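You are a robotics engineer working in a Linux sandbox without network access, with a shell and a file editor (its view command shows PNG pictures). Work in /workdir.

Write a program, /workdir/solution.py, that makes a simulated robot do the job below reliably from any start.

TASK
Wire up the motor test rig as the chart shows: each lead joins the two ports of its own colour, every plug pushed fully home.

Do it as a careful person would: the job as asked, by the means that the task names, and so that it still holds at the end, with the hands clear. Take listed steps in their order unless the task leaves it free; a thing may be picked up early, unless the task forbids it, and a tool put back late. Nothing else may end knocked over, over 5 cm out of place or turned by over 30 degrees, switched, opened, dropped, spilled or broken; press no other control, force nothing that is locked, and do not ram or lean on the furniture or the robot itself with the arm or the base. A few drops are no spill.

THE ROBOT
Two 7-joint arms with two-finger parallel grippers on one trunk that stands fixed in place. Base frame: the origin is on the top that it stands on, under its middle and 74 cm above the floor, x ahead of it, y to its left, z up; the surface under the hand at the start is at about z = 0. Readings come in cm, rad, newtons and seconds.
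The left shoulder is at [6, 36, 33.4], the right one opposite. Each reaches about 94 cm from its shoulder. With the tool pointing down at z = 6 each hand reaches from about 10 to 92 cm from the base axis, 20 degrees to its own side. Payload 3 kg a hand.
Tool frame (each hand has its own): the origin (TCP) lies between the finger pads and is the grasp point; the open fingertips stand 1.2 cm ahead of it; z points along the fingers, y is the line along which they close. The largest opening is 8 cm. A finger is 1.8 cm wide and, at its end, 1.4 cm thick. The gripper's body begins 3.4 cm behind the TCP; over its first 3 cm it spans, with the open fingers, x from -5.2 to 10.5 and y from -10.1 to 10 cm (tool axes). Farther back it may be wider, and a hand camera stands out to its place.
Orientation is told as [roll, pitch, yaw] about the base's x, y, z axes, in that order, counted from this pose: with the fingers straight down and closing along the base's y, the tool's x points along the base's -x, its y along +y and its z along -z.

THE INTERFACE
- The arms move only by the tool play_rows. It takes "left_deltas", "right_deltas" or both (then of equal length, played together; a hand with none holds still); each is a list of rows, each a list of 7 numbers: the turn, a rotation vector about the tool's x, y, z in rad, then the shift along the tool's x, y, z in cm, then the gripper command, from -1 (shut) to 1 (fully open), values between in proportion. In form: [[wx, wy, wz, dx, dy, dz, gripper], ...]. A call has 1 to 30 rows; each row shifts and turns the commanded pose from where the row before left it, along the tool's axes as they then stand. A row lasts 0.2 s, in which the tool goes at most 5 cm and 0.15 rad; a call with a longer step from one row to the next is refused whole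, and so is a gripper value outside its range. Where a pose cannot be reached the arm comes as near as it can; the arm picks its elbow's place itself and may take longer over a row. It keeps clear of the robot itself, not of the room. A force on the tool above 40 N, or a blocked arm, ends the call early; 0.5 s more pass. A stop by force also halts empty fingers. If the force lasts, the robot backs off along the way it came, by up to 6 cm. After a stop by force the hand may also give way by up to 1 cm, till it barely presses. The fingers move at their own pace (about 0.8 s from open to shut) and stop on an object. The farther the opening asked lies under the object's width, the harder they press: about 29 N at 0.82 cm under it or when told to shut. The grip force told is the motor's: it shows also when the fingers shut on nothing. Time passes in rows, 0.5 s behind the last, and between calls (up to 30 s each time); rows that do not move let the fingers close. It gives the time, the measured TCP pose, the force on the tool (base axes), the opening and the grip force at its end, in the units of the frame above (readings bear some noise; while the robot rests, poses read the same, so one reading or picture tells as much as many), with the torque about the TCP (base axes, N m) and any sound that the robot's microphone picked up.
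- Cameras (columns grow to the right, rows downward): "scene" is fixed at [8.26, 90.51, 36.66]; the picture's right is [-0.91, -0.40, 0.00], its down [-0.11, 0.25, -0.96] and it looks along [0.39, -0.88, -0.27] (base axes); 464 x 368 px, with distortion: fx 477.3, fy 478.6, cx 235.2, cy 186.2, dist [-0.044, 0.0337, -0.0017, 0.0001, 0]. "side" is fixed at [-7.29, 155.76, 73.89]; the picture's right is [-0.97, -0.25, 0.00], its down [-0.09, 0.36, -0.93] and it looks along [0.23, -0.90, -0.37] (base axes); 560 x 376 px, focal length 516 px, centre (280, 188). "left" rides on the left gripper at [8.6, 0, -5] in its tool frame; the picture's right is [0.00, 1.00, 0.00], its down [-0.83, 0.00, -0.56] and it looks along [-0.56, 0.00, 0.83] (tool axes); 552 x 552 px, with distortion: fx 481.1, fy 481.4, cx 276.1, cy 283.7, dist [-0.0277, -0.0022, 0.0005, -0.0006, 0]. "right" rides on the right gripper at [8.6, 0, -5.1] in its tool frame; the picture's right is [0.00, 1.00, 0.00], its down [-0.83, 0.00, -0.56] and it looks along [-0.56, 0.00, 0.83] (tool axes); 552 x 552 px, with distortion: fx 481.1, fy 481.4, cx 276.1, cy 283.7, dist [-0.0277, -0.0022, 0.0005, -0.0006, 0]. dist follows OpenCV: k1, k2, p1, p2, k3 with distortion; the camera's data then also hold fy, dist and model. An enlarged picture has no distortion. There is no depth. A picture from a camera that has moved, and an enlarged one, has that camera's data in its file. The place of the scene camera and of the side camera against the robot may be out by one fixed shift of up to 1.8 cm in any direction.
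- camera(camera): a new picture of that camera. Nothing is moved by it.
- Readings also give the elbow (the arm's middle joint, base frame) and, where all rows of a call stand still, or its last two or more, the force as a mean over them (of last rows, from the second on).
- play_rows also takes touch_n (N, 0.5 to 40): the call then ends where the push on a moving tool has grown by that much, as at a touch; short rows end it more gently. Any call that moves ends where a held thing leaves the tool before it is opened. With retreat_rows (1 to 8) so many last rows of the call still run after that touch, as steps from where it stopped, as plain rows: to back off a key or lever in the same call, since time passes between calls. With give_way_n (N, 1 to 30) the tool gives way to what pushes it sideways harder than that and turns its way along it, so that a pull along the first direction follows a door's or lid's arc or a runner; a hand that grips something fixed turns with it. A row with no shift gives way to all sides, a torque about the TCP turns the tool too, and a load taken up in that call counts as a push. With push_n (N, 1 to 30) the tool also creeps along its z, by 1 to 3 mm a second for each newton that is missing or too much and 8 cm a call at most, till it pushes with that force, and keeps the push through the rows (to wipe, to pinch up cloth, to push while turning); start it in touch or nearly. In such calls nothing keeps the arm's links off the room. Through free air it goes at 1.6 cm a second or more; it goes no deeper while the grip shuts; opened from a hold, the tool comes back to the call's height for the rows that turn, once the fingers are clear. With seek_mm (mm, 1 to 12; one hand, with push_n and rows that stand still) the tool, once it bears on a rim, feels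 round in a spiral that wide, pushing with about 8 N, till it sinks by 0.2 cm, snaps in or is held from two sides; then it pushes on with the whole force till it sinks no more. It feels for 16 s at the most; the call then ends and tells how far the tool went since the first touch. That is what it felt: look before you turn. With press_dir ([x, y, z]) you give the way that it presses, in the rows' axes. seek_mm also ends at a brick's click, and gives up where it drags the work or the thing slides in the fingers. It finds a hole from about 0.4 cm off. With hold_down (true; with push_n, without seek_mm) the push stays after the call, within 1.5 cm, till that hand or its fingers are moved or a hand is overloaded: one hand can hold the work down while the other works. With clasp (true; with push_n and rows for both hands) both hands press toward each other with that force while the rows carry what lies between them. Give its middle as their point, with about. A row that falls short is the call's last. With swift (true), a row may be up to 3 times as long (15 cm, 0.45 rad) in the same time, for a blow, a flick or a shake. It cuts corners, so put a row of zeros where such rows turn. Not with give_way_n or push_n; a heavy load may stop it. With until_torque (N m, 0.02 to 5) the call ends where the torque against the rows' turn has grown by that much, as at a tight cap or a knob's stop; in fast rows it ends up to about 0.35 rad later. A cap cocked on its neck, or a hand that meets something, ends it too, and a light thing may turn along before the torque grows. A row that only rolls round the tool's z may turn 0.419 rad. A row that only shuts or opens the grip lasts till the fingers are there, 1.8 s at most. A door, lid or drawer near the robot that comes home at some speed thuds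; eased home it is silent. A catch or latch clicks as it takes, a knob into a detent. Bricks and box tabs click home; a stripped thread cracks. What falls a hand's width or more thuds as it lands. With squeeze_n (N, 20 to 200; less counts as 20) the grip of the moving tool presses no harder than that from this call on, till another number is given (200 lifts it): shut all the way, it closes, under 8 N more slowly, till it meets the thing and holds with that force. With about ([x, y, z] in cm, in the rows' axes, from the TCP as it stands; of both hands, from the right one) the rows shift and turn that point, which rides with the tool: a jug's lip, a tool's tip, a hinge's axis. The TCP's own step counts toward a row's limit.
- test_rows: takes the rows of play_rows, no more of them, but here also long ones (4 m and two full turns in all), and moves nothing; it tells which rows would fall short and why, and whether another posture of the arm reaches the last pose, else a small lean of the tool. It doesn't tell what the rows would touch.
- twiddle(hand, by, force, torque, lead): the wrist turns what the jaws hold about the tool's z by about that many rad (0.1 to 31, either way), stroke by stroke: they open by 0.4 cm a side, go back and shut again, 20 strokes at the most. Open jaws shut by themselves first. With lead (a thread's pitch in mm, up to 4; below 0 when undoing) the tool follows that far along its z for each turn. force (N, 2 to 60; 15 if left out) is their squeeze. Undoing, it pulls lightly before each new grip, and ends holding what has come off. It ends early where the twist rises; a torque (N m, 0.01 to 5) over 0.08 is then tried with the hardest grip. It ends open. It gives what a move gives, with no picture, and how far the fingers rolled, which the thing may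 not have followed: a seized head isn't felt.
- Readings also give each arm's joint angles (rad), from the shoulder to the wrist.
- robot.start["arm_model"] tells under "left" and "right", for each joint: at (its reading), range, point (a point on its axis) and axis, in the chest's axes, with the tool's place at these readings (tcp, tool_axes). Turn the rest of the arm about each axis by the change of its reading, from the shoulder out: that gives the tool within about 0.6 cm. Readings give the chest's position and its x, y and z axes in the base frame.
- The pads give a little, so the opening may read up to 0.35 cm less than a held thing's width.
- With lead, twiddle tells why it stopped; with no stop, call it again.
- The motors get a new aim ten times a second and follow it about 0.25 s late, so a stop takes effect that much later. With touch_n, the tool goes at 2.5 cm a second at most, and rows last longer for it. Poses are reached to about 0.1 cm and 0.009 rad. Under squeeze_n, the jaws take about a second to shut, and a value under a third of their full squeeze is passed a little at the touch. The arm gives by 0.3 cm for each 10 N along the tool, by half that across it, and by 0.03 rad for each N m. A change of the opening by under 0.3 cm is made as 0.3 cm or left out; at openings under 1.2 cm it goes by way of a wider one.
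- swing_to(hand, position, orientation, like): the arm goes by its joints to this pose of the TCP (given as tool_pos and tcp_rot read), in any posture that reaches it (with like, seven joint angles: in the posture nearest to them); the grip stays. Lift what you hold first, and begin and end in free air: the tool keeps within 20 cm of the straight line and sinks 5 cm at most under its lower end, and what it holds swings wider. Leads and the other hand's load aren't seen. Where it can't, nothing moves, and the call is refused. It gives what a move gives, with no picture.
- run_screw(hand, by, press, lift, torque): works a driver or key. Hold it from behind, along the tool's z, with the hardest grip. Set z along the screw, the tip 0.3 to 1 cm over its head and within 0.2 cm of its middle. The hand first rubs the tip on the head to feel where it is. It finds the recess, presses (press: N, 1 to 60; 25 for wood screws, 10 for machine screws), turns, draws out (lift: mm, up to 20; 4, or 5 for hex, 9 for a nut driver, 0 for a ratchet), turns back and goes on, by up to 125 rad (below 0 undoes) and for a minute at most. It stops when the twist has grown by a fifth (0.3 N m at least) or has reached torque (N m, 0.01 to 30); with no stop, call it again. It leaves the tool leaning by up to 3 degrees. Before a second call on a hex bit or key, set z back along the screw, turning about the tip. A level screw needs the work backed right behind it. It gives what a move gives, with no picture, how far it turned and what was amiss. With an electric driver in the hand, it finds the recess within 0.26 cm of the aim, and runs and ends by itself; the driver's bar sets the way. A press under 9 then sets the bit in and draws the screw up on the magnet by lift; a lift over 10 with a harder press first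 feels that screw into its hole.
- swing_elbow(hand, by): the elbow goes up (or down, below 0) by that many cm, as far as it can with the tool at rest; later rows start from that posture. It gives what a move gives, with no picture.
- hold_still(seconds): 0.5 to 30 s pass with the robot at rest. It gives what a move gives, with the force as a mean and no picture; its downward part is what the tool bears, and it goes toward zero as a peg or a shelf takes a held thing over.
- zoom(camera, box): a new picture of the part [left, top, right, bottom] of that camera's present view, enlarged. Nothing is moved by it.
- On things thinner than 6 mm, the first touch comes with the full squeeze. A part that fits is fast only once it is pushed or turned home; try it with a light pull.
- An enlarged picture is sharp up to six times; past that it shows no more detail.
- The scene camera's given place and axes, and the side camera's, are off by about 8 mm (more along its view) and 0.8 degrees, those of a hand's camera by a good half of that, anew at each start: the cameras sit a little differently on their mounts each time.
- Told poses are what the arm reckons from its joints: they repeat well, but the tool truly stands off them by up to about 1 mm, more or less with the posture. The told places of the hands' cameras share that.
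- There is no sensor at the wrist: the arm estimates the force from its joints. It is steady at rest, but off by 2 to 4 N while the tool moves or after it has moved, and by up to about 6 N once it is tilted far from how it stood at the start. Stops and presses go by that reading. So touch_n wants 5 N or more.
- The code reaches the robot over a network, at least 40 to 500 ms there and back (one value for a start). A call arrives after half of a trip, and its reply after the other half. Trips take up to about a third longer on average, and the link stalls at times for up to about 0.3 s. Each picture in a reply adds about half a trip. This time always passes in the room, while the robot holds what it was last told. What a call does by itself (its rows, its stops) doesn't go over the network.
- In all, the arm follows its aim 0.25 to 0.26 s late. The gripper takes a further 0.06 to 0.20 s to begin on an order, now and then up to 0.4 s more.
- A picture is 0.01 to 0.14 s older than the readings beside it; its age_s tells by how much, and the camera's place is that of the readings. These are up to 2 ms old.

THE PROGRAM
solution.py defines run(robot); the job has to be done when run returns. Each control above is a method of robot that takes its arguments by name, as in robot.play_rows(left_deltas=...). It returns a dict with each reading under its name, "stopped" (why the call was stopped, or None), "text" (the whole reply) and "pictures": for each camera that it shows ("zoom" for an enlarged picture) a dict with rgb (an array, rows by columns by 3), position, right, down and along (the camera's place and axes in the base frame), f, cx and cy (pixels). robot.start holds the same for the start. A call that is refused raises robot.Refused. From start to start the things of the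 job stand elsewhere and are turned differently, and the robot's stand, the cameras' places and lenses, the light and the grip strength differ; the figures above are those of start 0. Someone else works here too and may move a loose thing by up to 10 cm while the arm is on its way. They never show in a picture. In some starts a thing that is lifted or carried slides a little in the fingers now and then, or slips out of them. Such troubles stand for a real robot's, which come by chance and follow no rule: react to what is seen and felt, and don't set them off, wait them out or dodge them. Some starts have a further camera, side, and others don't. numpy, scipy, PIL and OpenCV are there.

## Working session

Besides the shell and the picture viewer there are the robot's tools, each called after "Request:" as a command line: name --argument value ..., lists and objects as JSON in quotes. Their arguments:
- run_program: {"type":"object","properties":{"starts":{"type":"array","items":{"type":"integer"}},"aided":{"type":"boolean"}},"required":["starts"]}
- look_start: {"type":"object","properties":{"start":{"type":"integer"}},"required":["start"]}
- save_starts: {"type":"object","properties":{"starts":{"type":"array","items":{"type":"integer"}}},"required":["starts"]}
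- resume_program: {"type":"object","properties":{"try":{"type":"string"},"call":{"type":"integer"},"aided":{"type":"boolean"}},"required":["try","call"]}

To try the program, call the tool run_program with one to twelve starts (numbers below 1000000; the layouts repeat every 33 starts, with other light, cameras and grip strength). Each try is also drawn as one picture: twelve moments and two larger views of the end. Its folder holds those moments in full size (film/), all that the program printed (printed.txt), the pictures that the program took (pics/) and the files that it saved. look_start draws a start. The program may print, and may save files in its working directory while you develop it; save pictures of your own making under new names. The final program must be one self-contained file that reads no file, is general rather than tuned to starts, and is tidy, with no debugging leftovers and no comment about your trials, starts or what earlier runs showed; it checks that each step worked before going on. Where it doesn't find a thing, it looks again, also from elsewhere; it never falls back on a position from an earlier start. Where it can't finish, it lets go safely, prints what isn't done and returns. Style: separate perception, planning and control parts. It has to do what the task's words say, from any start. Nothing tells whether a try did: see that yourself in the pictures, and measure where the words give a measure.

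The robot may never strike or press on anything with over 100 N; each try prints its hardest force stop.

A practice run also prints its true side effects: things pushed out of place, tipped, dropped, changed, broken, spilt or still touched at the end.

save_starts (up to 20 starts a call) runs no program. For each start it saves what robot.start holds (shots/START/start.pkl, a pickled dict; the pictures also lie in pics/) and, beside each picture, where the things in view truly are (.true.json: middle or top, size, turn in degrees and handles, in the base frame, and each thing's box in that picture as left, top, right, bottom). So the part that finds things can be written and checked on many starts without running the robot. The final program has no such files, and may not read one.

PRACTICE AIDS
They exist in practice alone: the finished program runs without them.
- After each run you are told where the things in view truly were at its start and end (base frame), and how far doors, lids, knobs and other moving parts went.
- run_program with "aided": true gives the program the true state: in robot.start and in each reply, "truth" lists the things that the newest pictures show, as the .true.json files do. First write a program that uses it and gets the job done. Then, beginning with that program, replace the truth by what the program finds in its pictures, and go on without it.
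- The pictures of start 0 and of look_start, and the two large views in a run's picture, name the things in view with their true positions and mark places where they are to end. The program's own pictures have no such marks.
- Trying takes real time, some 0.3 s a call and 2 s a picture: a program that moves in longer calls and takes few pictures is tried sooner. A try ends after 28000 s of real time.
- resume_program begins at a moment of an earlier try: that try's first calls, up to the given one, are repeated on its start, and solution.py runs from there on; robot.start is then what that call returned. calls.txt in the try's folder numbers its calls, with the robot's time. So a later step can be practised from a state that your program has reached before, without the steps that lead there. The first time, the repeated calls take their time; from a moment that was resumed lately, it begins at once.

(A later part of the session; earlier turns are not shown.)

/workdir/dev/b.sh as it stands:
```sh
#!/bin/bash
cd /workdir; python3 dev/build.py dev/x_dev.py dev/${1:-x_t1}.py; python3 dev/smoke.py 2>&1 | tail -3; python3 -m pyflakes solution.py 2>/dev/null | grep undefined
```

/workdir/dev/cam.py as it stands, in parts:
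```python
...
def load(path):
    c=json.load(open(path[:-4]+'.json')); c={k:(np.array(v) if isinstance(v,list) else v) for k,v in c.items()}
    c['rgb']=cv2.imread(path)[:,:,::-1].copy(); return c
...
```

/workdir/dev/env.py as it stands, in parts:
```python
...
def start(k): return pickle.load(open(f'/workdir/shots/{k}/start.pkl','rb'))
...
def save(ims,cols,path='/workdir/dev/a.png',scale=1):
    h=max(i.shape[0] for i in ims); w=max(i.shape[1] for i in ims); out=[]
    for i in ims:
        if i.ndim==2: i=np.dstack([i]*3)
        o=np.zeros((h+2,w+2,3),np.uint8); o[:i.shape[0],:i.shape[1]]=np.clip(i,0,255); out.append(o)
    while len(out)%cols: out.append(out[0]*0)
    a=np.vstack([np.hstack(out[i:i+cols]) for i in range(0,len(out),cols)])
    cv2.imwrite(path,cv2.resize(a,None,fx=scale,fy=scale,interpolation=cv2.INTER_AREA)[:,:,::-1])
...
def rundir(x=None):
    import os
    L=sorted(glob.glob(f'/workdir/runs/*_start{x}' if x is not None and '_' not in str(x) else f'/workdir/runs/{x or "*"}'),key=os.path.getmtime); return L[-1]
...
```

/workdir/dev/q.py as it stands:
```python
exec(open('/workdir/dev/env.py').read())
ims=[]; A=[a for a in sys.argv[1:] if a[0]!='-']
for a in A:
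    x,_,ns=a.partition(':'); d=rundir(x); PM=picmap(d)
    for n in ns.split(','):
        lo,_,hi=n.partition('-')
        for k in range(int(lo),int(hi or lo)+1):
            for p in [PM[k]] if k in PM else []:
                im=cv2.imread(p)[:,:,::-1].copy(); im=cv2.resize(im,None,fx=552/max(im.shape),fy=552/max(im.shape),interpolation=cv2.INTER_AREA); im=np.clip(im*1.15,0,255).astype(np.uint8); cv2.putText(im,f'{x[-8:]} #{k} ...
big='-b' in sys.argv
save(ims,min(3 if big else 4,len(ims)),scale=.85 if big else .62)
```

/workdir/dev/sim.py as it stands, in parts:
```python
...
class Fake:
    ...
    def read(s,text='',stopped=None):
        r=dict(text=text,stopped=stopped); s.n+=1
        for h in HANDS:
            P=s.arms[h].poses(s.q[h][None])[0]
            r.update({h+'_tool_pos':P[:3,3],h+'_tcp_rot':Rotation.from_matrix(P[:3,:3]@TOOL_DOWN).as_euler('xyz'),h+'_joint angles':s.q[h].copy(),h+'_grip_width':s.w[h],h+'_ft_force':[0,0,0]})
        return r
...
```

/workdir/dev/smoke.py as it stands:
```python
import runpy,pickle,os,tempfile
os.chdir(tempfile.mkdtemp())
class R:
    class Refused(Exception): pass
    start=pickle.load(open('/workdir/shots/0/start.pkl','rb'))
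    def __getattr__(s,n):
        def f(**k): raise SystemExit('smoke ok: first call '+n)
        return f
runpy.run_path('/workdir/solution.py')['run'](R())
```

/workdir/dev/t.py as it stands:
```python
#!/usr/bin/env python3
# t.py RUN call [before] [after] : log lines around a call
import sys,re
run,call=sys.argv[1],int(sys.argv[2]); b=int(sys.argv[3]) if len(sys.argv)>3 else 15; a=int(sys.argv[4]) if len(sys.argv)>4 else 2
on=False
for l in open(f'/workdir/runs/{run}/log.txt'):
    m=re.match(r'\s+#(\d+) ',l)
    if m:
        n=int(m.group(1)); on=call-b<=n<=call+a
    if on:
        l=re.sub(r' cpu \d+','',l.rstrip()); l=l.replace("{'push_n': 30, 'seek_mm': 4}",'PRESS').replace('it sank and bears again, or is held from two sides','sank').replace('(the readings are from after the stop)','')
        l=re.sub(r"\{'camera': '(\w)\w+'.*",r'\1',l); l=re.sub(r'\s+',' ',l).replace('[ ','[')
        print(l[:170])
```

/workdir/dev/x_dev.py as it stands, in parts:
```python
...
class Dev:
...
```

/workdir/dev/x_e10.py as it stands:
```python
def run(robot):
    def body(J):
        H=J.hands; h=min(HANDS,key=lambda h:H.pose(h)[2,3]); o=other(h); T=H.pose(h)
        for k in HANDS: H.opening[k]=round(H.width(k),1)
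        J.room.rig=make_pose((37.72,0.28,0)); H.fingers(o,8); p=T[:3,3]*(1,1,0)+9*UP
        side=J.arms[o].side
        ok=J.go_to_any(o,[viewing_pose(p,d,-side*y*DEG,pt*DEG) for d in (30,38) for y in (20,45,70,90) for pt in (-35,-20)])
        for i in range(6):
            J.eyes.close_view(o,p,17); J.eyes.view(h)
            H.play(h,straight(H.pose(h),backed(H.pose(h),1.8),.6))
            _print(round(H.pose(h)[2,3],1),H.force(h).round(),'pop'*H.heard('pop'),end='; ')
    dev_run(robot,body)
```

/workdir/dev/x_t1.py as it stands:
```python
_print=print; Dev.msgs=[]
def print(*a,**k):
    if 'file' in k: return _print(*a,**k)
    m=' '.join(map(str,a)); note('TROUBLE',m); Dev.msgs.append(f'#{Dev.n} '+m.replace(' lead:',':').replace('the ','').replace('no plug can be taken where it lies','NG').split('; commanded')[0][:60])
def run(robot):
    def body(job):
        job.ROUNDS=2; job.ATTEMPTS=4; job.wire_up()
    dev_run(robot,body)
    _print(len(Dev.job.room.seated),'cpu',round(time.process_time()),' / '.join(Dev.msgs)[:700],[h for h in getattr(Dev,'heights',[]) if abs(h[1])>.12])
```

Request:
resume_program --try "061_start4" --call 937

```text
start 4: the program crashed; ended at 1538 s after 0 calls; force stops 0; side effects: black lead is still touched; picture: runs/064_start4/film.png
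truly, at the start (base frame, cm): red lead middle [39.4, 29.4, 0.3]; red plug middle [40.5, 21.6, 0.6], turned -153.0 degrees; red plug middle [44.6, 23.4, 0.6], turned -153.0 degrees; black lead middle [31.4, 32.9, 0.3]; black plug middle [29.5, 25.1, 0.6], turned -176.0 degrees; black plug middle [33.9, 25.3, 0.6], turned -175.0 degrees; blue lead middle [55.3, -20.6, 0.3]; blue plug middle [50.1, -14.4, 0.6], turned -154.0 degrees; blue plug middle [54.1, -12.6, 0.6], turned -154.0 degrees; yellow lead middle [39.1, -27.3, 0.3]; yellow plug middle [33.7, -21.5, 0.6], turned -152.0 degrees; yellow plug middle [37.6, -19.5, 0.6], turned -152.0 degrees; orange lead middle [22.4, -19.0, 0.3]; orange plug middle [18.3, -12.2, 0.6], turned -163.0 degrees; orange plug middle [22.6, -11.1, 0.6], turned -163.0 degrees; white lead middle [18.7, 20.8, 0.3]
truly, at the end (base frame, cm): red lead middle [39.4, 29.4, 0.3]; red plug middle [40.5, 21.6, 0.6], turned -153.0 degrees; red plug middle [44.6, 23.4, 0.6], turned -153.0 degrees; black lead middle [35.9, 12.8, 8.8]; black plug middle [39.8, 6.9, 3.7], turned 32.0 degrees; black plug middle [29.2, 15.5, 4.0], turned 106.0 degrees; blue lead middle [37.7, -17.7, 0.4]; blue plug middle [31.1, -28.1, 1.3], turned -35.0 degrees; blue plug middle [48.7, -13.2, 0.6], turned -94.0 degrees; yellow lead middle [38.6, -5.0, 9.3]; yellow plug middle [37.7, 0.3, 3.7], turned 136.0 degrees; yellow plug middle [37.7, -5.6, 3.7], turned 130.0 degrees; orange lead middle [37.6, -2.9, 5.4]; orange plug middle [34.9, -5.6, 3.7], turned -44.0 degrees; orange plug middle [34.9, 0.3, 3.7], turned 45.0 degrees; white lead middle [30.9, 1.2, 5.0]
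EXC 'left'
Traceback (most recent call last):
  File "solution.py", line 2454, in run
    dev_run(robot,body)
    ~~~~~~~^^^^^^^^^^^^
  File "solution.py", line 2428, in dev_run
    pickle.dump((Dev.job.rigs,[pack(v) for v in getattr(Dev.job,'port_views',[])],dict(Dev.job.room.seated)),open('ports.pkl','wb'))
                 ^^^^^^^^^^^^
AttributeError: 'NoneType' object has no attribute 'rigs'
```

```bash
cd /workdir && head -c 900 dev/x_t3.py; echo; grep -l "arm_model" dev/x_*.py; cat dev/build.py
```

```text
def run(robot):
    global OUTLET_SHARE,ALIGN
    def body(job):
        global OUTLET_SHARE,ALIGN
        job.study_rig(); job.survey(); res=[]
        k=int(round(robot.start['left_tool_pos'][0]*100))%3
        OUTLET_SHARE,ALIGN=[(0.05,0),(0.5,0.5),(0.3,4)][k]; print('variant',k)
        for c in ('orange','red','blue','black'):
            try:
                er=job.errand(c); giver,load=job.pick_up(er); load=job.hand_over(giver,load,er); job.plug_in(other(giver),load,er)
                P=job.room.port(er.port); out=unit((job.sighted[c][0][1][:3,3]-P)*(1,1,0)); out=PlugShape(c).centre(job.sighted[c][0][1])-P
                job.look_at('left',P+0.4*out*(1,1,0),36); job.hands.fingers('left',8); cv2.imwrite(f'after_{c}.jpg',job.hands.picture('left')['rgb'][:,:,::-1])
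                T=[t for t in Dev.truth if t['name']==c+' plug']; B=max(T,key=lambda t:length(t['centre']-P)); d=B['ce
import sys,glob
parts=sorted(glob.glob('/workdir/src/*.py'))+sys.argv[1:]
open('/workdir/solution.py','w').write('\n\n\n'.join(open(p).read().strip('\n') for p in parts)+'\n')
```

```bash
cd /workdir && python3 - <<'E'
import pickle,numpy as np
s=pickle.load(open('shots/0/start.pkl','rb'))
pics={h:{k:(np.array(v).tolist() if k!='rgb' else None) for k,v in s['pictures'][h].items() if k in('position','right','down','along','f','cx','cy')} for h in ('left','right')}
open('dev/x_res.py','w').write(f'''MODEL={s['arm_model']!r}
def resumed(robot):
    robot.start.setdefault('arm_model',MODEL); P=robot.start['pictures']=dict(robot.start.get('pictures') or {{}})
    for c in ('left','right'): P[c]=robot.camera(camera=c)['pictures'][c]
    for k,v in {dict((k,s[k]) for k in ('chest position','chest axes'))!r}.items(): robot.start.setdefault(k,v)
    return robot
''')
E
sed -i 's/dev_run(robot,body)/dev_run(resumed(robot),body)/' dev/x_e10.py
sed -i 's#dev/x_dev.py dev/#dev/x_dev.py dev/x_res.py dev/#' dev/b.sh
python3 - <<'E'
s=open('/workdir/dev/x_dev.py').read()
s=s.replace("    pickle.dump((Dev.job.rigs","    if Dev.job: pickle.dump((Dev.job.rigs")
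open('/workdir/dev/x_dev.py','w').write(s)
E
dev/b.sh x_e10; cut -c1-200 dev/x_res.py
```

```text
smoke ok: first call camera
MODEL={'left': {'at': [-0.16424, -0.19181, 0.00349, 2.44625, 0.00087, 0.88837, -0.16144], 'range': [[-2.86234, 2.86234], [-1.72788, 1.72788], [-2.86234, 2.86234], [0.10472, 3.03687], [-2.86234, 2.8623
def resumed(robot):
    robot.start.setdefault('arm_model',MODEL); P=robot.start['pictures']=dict(robot.start.get('pictures') or {})
    for c in ('left','right'): P[c]=robot.camera(camera=c)['pictures'][c]
    for k,v in {'chest position': [0.01, 0.0, 33.41], 'chest axes': [[1.0, 0.0004, 0.0], [-0.0004, 1.0, 0.0], [0.0, 0.0, 1.0]]}.items(): robot.start.setdefault(k,v)
    return robot
```

Request:
resume_program --try "061_start3" --call 405

```text
start 3: the program ran to its end; ended at 686 s after 7 calls; force stops 0; side effects: orange lead is still touched; picture: runs/065_start3/film.png
truly, at the start (base frame, cm): red lead middle [41.1, 31.3, 0.3]; red plug middle [39.1, 23.6, 0.6], turned -176.0 degrees; red plug middle [43.5, 23.8, 0.6], turned -176.0 degrees; black lead middle [33.2, 30.3, 0.3]; black plug middle [31.4, 22.5, 0.6], turned -175.0 degrees; black plug middle [35.8, 22.8, 0.6], turned -174.0 degrees; blue lead middle [41.5, -28.4, 0.3]; blue plug middle [39.9, -20.6, 0.6], turned 178.0 degrees; blue plug middle [44.3, -20.9, 0.6], turned 177.0 degrees; yellow lead middle [33.5, -26.2, 0.3]; yellow plug middle [31.2, -18.6, 0.6], turned -177.0 degrees; yellow plug middle [35.6, -18.5, 0.6], turned -177.0 degrees; orange lead middle [20.8, -21.4, 0.3]; orange plug middle [21.1, -13.4, 0.6], turned 163.0 degrees; orange plug middle [25.3, -14.8, 0.6], turned 163.0 degrees; white lead middle [25.7, 34.6,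 0.3]
truly, at the end (base frame, cm): red lead middle [41.1, 31.3, 0.3]; red plug middle [39.1, 23.6, 0.6], turned -176.0 degrees; red plug middle [43.5, 23.8, 0.6], turned -176.0 degrees; black lead middle [33.2, 30.3, 0.3]; black plug middle [31.4, 22.5, 0.6], turned -175.0 degrees; black plug middle [35.8, 22.8, 0.6], turned -174.0 degrees; blue lead middle [35.1, -1.9, 7.0]; blue plug middle [40.5, -5.6, 3.7], turned -90.0 degrees; blue plug middle [25.9, -5.1, 1.6], turned -116.0 degrees; yellow lead middle [33.5, -26.2, 0.3]; yellow plug middle [31.2, -18.6, 0.6], turned -177.0 degrees; yellow plug middle [35.6, -18.5, 0.6], turned -177.0 degrees; orange lead middle [37.6, -3.9, 8.2]; orange plug middle [34.9, 0.3, 3.7], turned 136.0 degrees; orange plug middle [34.9, -5.6, 3.7], turned 63.0 degrees; white lead middle [29.5, -0.3, 5.9]
EXC name '_print' is not defined
```

```bash
cd /workdir && head -4 dev/x_t1.py >> dev/x_dev.py && sed -i 1,4d dev/x_t1.py && cat > dev/smoke.py <<'E'
import runpy,pickle,os,tempfile,dis,builtins
os.chdir(tempfile.mkdtemp())
class R:
    class Refused(Exception): pass
    start=pickle.load(open('/workdir/shots/0/start.pkl','rb'))
    def __getattr__(s,n):
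        def f(**k): raise SystemExit('smoke ok: first call '+n)
        return f
G=runpy.run_path('/workdir/solution.py')
def walk(c):
    for i in dis.get_instructions(c):
        if i.opname=='LOAD_GLOBAL' and i.argval not in G and not hasattr(builtins,i.argval): print('UNDEFINED',i.argval,'in',c.co_name)
    for k in c.co_consts:
        if hasattr(k,'co_code'): walk(k)
walk(compile(open('/workdir/solution.py').read(),'s','exec'))
import re
src=open('/workdir/solution.py').read()
for owner,cls in (('hands','Hands'),('planner','Planner'),('eyes','Eyes'),('room','Room'),('floor','Floor')):
    for n in set(re.findall(r'self\.'+owner+r'\.(\w+)\(',src)):
        if not hasattr(G[cls],n): print('NO METHOD',cls,n)
G['run'](R())
E
sed -i 's/tail -3/tail -8/' dev/b.sh; dev/b.sh x_e10
```

```text
smoke ok: first call camera
```

Request:
resume_program --try "061_start3" --call 405

```text
start 3: the program ran to its end; ended at 697 s after 22 calls; force stops 0; side effects: none; picture: runs/066_start3/film.png
truly, at the start (base frame, cm): red lead middle [41.1, 31.3, 0.3]; red plug middle [39.1, 23.6, 0.6], turned -176.0 degrees; red plug middle [43.5, 23.8, 0.6], turned -176.0 degrees; black lead middle [33.2, 30.3, 0.3]; black plug middle [31.4, 22.5, 0.6], turned -175.0 degrees; black plug middle [35.8, 22.8, 0.6], turned -174.0 degrees; blue lead middle [41.5, -28.4, 0.3]; blue plug middle [39.9, -20.6, 0.6], turned 178.0 degrees; blue plug middle [44.3, -20.9, 0.6], turned 177.0 degrees; yellow lead middle [33.5, -26.2, 0.3]; yellow plug middle [31.2, -18.6, 0.6], turned -177.0 degrees; yellow plug middle [35.6, -18.5, 0.6], turned -177.0 degrees; orange lead middle [20.8, -21.4, 0.3]; orange plug middle [21.1, -13.4, 0.6], turned 163.0 degrees; orange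 plug middle [25.3, -14.8, 0.6], turned 163.0 degrees; white lead middle [25.7, 34.6, 0.3]
truly, at the end (base frame, cm): red lead middle [41.1, 31.3, 0.3]; red plug middle [39.1, 23.6, 0.6], turned -176.0 degrees; red plug middle [43.5, 23.8, 0.6], turned -176.0 degrees; black lead middle [33.2, 30.3, 0.3]; black plug middle [31.4, 22.5, 0.6], turned -175.0 degrees; black plug middle [35.8, 22.8, 0.6], turned -174.0 degrees; blue lead middle [35.0, -1.9, 7.0]; blue plug middle [40.5, -5.6, 3.7], turned -90.0 degrees; blue plug middle [25.9, -5.1, 1.6], turned -116.0 degrees; yellow lead middle [33.5, -26.2, 0.3]; yellow plug middle [31.2, -18.6, 0.6], turned -177.0 degrees; yellow plug middle [35.6, -18.5, 0.6], turned -177.0 degrees; orange lead middle [34.4, -2.4, 10.4]; orange plug middle [31.8, -1.9, 2.6], turned 111.0 degrees; orange plug middle [34.9, -5.6, 3.7], turned 63.0 degrees; white lead middle [29.5, -0.3, 5.8]
10.2 [-1.  0.  1.] ; 11.9 [-1.  0.  2.] ; 13.5 [-5.  2. -3.] ; 14.8 [ -6.   8. -15.] ; 16.8 [ -6.   0. -12.] pop; 19.1 [-2. -1.  1.] ;
```

Request:
resume_program --try "061_start3" --call 887

```text
start 3: the program ran to its end; ended at 1604 s after 22 calls; force stops 0; side effects: black lead is still touched; picture: runs/067_start3/film.png
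truly, at the start (base frame, cm): red lead middle [41.1, 31.3, 0.3]; red plug middle [39.1, 23.6, 0.6], turned -176.0 degrees; red plug middle [43.5, 23.8, 0.6], turned -176.0 degrees; black lead middle [33.2, 30.3, 0.3]; black plug middle [31.4, 22.5, 0.6], turned -175.0 degrees; black plug middle [35.8, 22.8, 0.6], turned -174.0 degrees; blue lead middle [41.5, -28.4, 0.3]; blue plug middle [39.9, -20.6, 0.6], turned 178.0 degrees; blue plug middle [44.3, -20.9, 0.6], turned 177.0 degrees; yellow lead middle [33.5, -26.2, 0.3]; yellow plug middle [31.2, -18.6, 0.6], turned -177.0 degrees; yellow plug middle [35.6, -18.5, 0.6], turned -177.0 degrees; orange lead middle [20.8, -21.4, 0.3]; orange plug middle [21.1, -13.4, 0.6], turned 163.0 degrees; orange plug middle [25.3, -14.8, 0.6], turned 163.0 degrees; white lead middle [25.7, 34.6, 0.3]
truly, at the end (base frame, cm): red lead middle [41.1, 31.3, 0.3]; red plug middle [39.1, 23.6, 0.6], turned -176.0 degrees; red plug middle [43.5, 23.8, 0.6], turned -176.0 degrees; black lead middle [35.4, 11.1, 14.5]; black plug middle [40.5, 4.0, 16.5], turned -12.0 degrees; black plug middle [29.3, 15.4, 4.0], turned 149.0 degrees; blue lead middle [32.8, -10.7, 1.7]; blue plug middle [36.3, -1.8, 1.1], turned 105.0 degrees; yellow lead middle [32.9, -1.9, 3.7]; yellow plug middle [37.7, -5.6, 3.7], turned -45.0 degrees; yellow plug middle [23.6, -6.4, 0.7], turned -69.0 degrees; orange lead middle [37.7, -7.8, 5.1]; orange plug middle [36.6, -3.3, 1.6], turned 133.0 degrees; orange plug middle [34.9, -5.6, 3.7], turned 67.0 degrees; white lead middle [41.2, -21.2, 1.7]; white plug middle [37.9, -15.2, 0.9], turned -3.0 degrees
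10.3 [ 1. -0. -3.] ; 12.1 [ 2.  2. -2.] ; 14.0 [2. 2. 1.] pop; 15.8 [ 2.  2. -0.] ; 17.5 [-0.  3. -2.] ; 19.4 [-0.  2. -1.] ;
```

Request:
resume_program --try "061_start4" --call 937

```text
start 4: the program ran to its end; ended at 1556 s after 22 calls; force stops 0; side effects: black lead is still touched; picture: runs/068_start4/film.png
truly, at the start (base frame, cm): red lead middle [39.4, 29.4, 0.3]; red plug middle [40.5, 21.6, 0.6], turned -153.0 degrees; red plug middle [44.6, 23.4, 0.6], turned -153.0 degrees; black lead middle [31.4, 32.9, 0.3]; black plug middle [29.5, 25.1, 0.6], turned -176.0 degrees; black plug middle [33.9, 25.3, 0.6], turned -175.0 degrees; blue lead middle [55.3, -20.6, 0.3]; blue plug middle [50.1, -14.4, 0.6], turned -154.0 degrees; blue plug middle [54.1, -12.6, 0.6], turned -154.0 degrees; yellow lead middle [39.1, -27.3, 0.3]; yellow plug middle [33.7, -21.5, 0.6], turned -152.0 degrees; yellow plug middle [37.6, -19.5, 0.6], turned -152.0 degrees; orange lead middle [22.4, -19.0, 0.3]; orange plug middle [18.3, -12.2, 0.6], turned -163.0 degrees; orange plug middle [22.6, -11.1, 0.6], turned -163.0 degrees; white lead middle [18.7, 20.8, 0.3]
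truly, at the end (base frame, cm): red lead middle [39.4, 29.4, 0.3]; red plug middle [40.5, 21.6, 0.6], turned -153.0 degrees; red plug middle [44.6, 23.4, 0.6], turned -153.0 degrees; black lead middle [35.6, 10.8, 13.3]; black plug middle [38.8, 4.1, 12.1], turned 93.0 degrees; black plug middle [29.3, 15.4, 4.0], turned 105.0 degrees; blue lead middle [37.7, -17.7, 0.4]; blue plug middle [31.1, -28.1, 1.3], turned -35.0 degrees; blue plug middle [48.7, -13.2, 0.6], turned -94.0 degrees; yellow lead middle [38.6, -5.0, 9.3]; yellow plug middle [37.7, 0.3, 3.7], turned 136.0 degrees; yellow plug middle [37.7, -5.6, 3.7], turned 130.0 degrees; orange lead middle [37.6, -2.9, 5.4]; orange plug middle [34.9, -5.6, 3.7], turned -44.0 degrees; orange plug middle [34.9, 0.3, 3.7], turned 45.0 degrees; white lead middle [30.9, 1.2, 5.0]
8.2 [-0.  2. -3.] ; 10.1 [ 1.  1. -3.] ; 11.7 [-1. -0. -5.] ; 13.7 [-0.  1. -2.] pop; 15.4 [-2.  2. -3.] ; 17.2 [-1.  1. -1.] ;
```

```bash
cd /workdir && cat > dev/e10v.py <<'E'
exec(open('/workdir/dev/env.py').read())
ims=[]
for r in sys.argv[1:]:
    P=sorted(glob.glob(rundir(r)+'/pics/*zoom*.png'))
    ims+=[cv2.resize(np.clip(cv2.imread(p)[:,:,::-1]*1.3,0,255),(380,380),interpolation=cv2.INTER_AREA) for p in P[:4]]
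save(ims,4)
E
python3 dev/e10v.py 066_start3 067_start3 068_start4
```

```text
(no output)
```

View /workdir/dev/a.png

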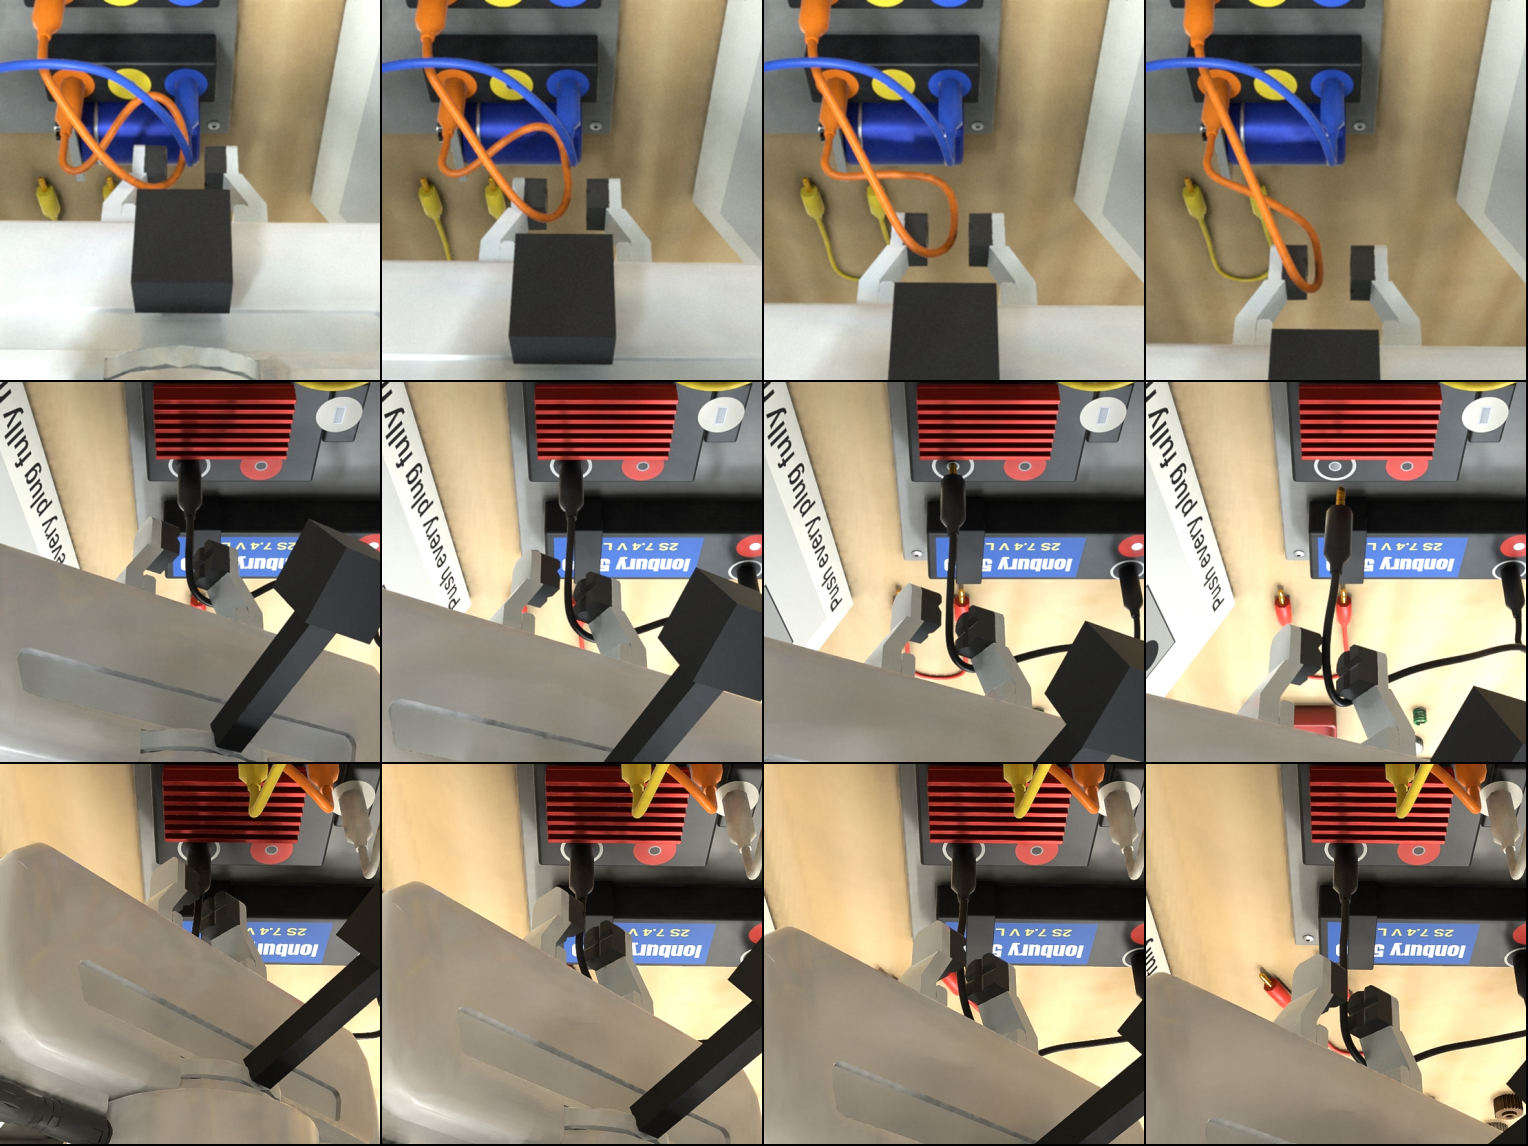

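```bash
cd /workdir && python3 dev/t.py 061_start4 593 7 0; python3 dev/t.py 061_start4 626 5 0; python3 dev/t.py 061_start4 660 5 0; python3 dev/t.py 061_start4 704 3 0; python3 dev/q.py 061_start4:594-596,627-629,661-663,705-707
```

```text
 #586 zoom r
 fit 49 hold blue tip [-0.12 -0.07 4.33] tilt [-4. -0.] abs 0 moved [0.06 -0.06 0.1 ] [-0.04 -0. ] roll 0 fit 0.85
 #587 zoom r
 disc [-0.03 0.04 0. ]
 #588 t940 play r [40.36 -5.73 7.4 ] [0 4 -135] w 1.06 F [-1. 0. 1.]
 #589 t958 play r [40.88 -5.77 6.41] [0 4 -135] w 1.03 F [-1. 4. 9.] {'push_n': 24, 'seek_mm': 4}
> twist_home right
 #590 t961 play r [41.03 -5.82 4.76] [0 5 -135] w 1.04 F [-5. -6. 23.] {'push_n': 25}
 #591 t965 play r [41.37 -5.22 4.13] [-1 5 -135] w 1.04 F [4. 8. 25.] {'push_n': 25}
 #592 t966 play r [41.26 -5.35 4.22] [-1 4 -135] w 1.04 F [4. 6. 13.]
 #593 t968 play r [40.08 -5.93 8.97] [1 3 -135] w 1.04 F [1. 1. -2.]
TROUBLE blue lead: the right hand did not get there (out of reach)
 SNAP recover
 #621 t1014 swin r [36.96 -37.03 44.05] [0 0 90] w 8.0 F [-1. 1. -2.]
 #622 t1015 play l [37. 36.94 43.95] [0 0 -90] w 3.5 F [2. 0. -0.]
 #623 t1017 swin l [49.19 17.82 22.9 ] [-1 -1 -50] w 3.5 F [0. 2. 1.]
 #624 t1019 swin l [45.02 7.32 6.26] [0 0 -25] w 3.5 F [1. -0. -1.]
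 #625 t1020 play l [44.97 7.47 2.69] [0 0 -25] w 3.19 F [1. 1. 4.]
 #626 t1022 play l [44.98 7.36 2.33] [0 0 -25] w 3.19 F [1. -0. 3.] {'touch_n': 12} the force on the tool changed by as much as was asked
TROUBLE blue lead: something is in the fingers' way
 SNAP recover
 #655 t1070 swin r [51.17 -5.94 18.45] [0 0 6] w 3.46 F [-2. 0. 2.]
 #656 t1072 swin r [45.96 3.78 6.23] [0 0 -20] w 3.46 F [-1. 1. -1.]
 #657 t1073 play r [46.01 3.79 2.56] [0 0 -20] w 3.15 F [-0. 1. 0.]
 #658 t1075 play r [46.04 3.83 1.33] [0 0 -20] w 3.15 F [1. 2. 1.] {'touch_n': 12}
 #659 t1076 play r [46.02 3.84 1.31] [0 0 -20] w 1.03 F [1. 2. 1.]
 #660 t1081 play r [46.16 3.88 26.35] [0 0 -20] w 0.0 F [-1. 1. -1.] the held thing left the tool heard: thud
TROUBLE blue lead: the right hand did not get there (stopped in row 18 (right hand): the held thing left the tool; the commanded pose is now the measured one)
 SNAP recover
 #701 zoom r
 fit 54 over blue [-1.33 0.01 0.79] slope 20 moved [0.03 0.01 -0.18] [-0.14 0. ] roll 0 fit 0.25
 #702 t1148 play r [42.1 -21.72 27.25] [-3 53 -49] w 4.01 F [0. -0. -0.]
 #703 t1150 play r [41.35 -20.97 26.44] [-4 52 -50] w 4.01 F [1. 2. -1.] {'touch_n': 12}
 #704 t1151 play r [41.36 -20.97 26.44] [-4 52 -50] w 0.0 F [1. 2. -1.]
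TROUBLE blue lead: the grasp missed
 SNAP recover
```

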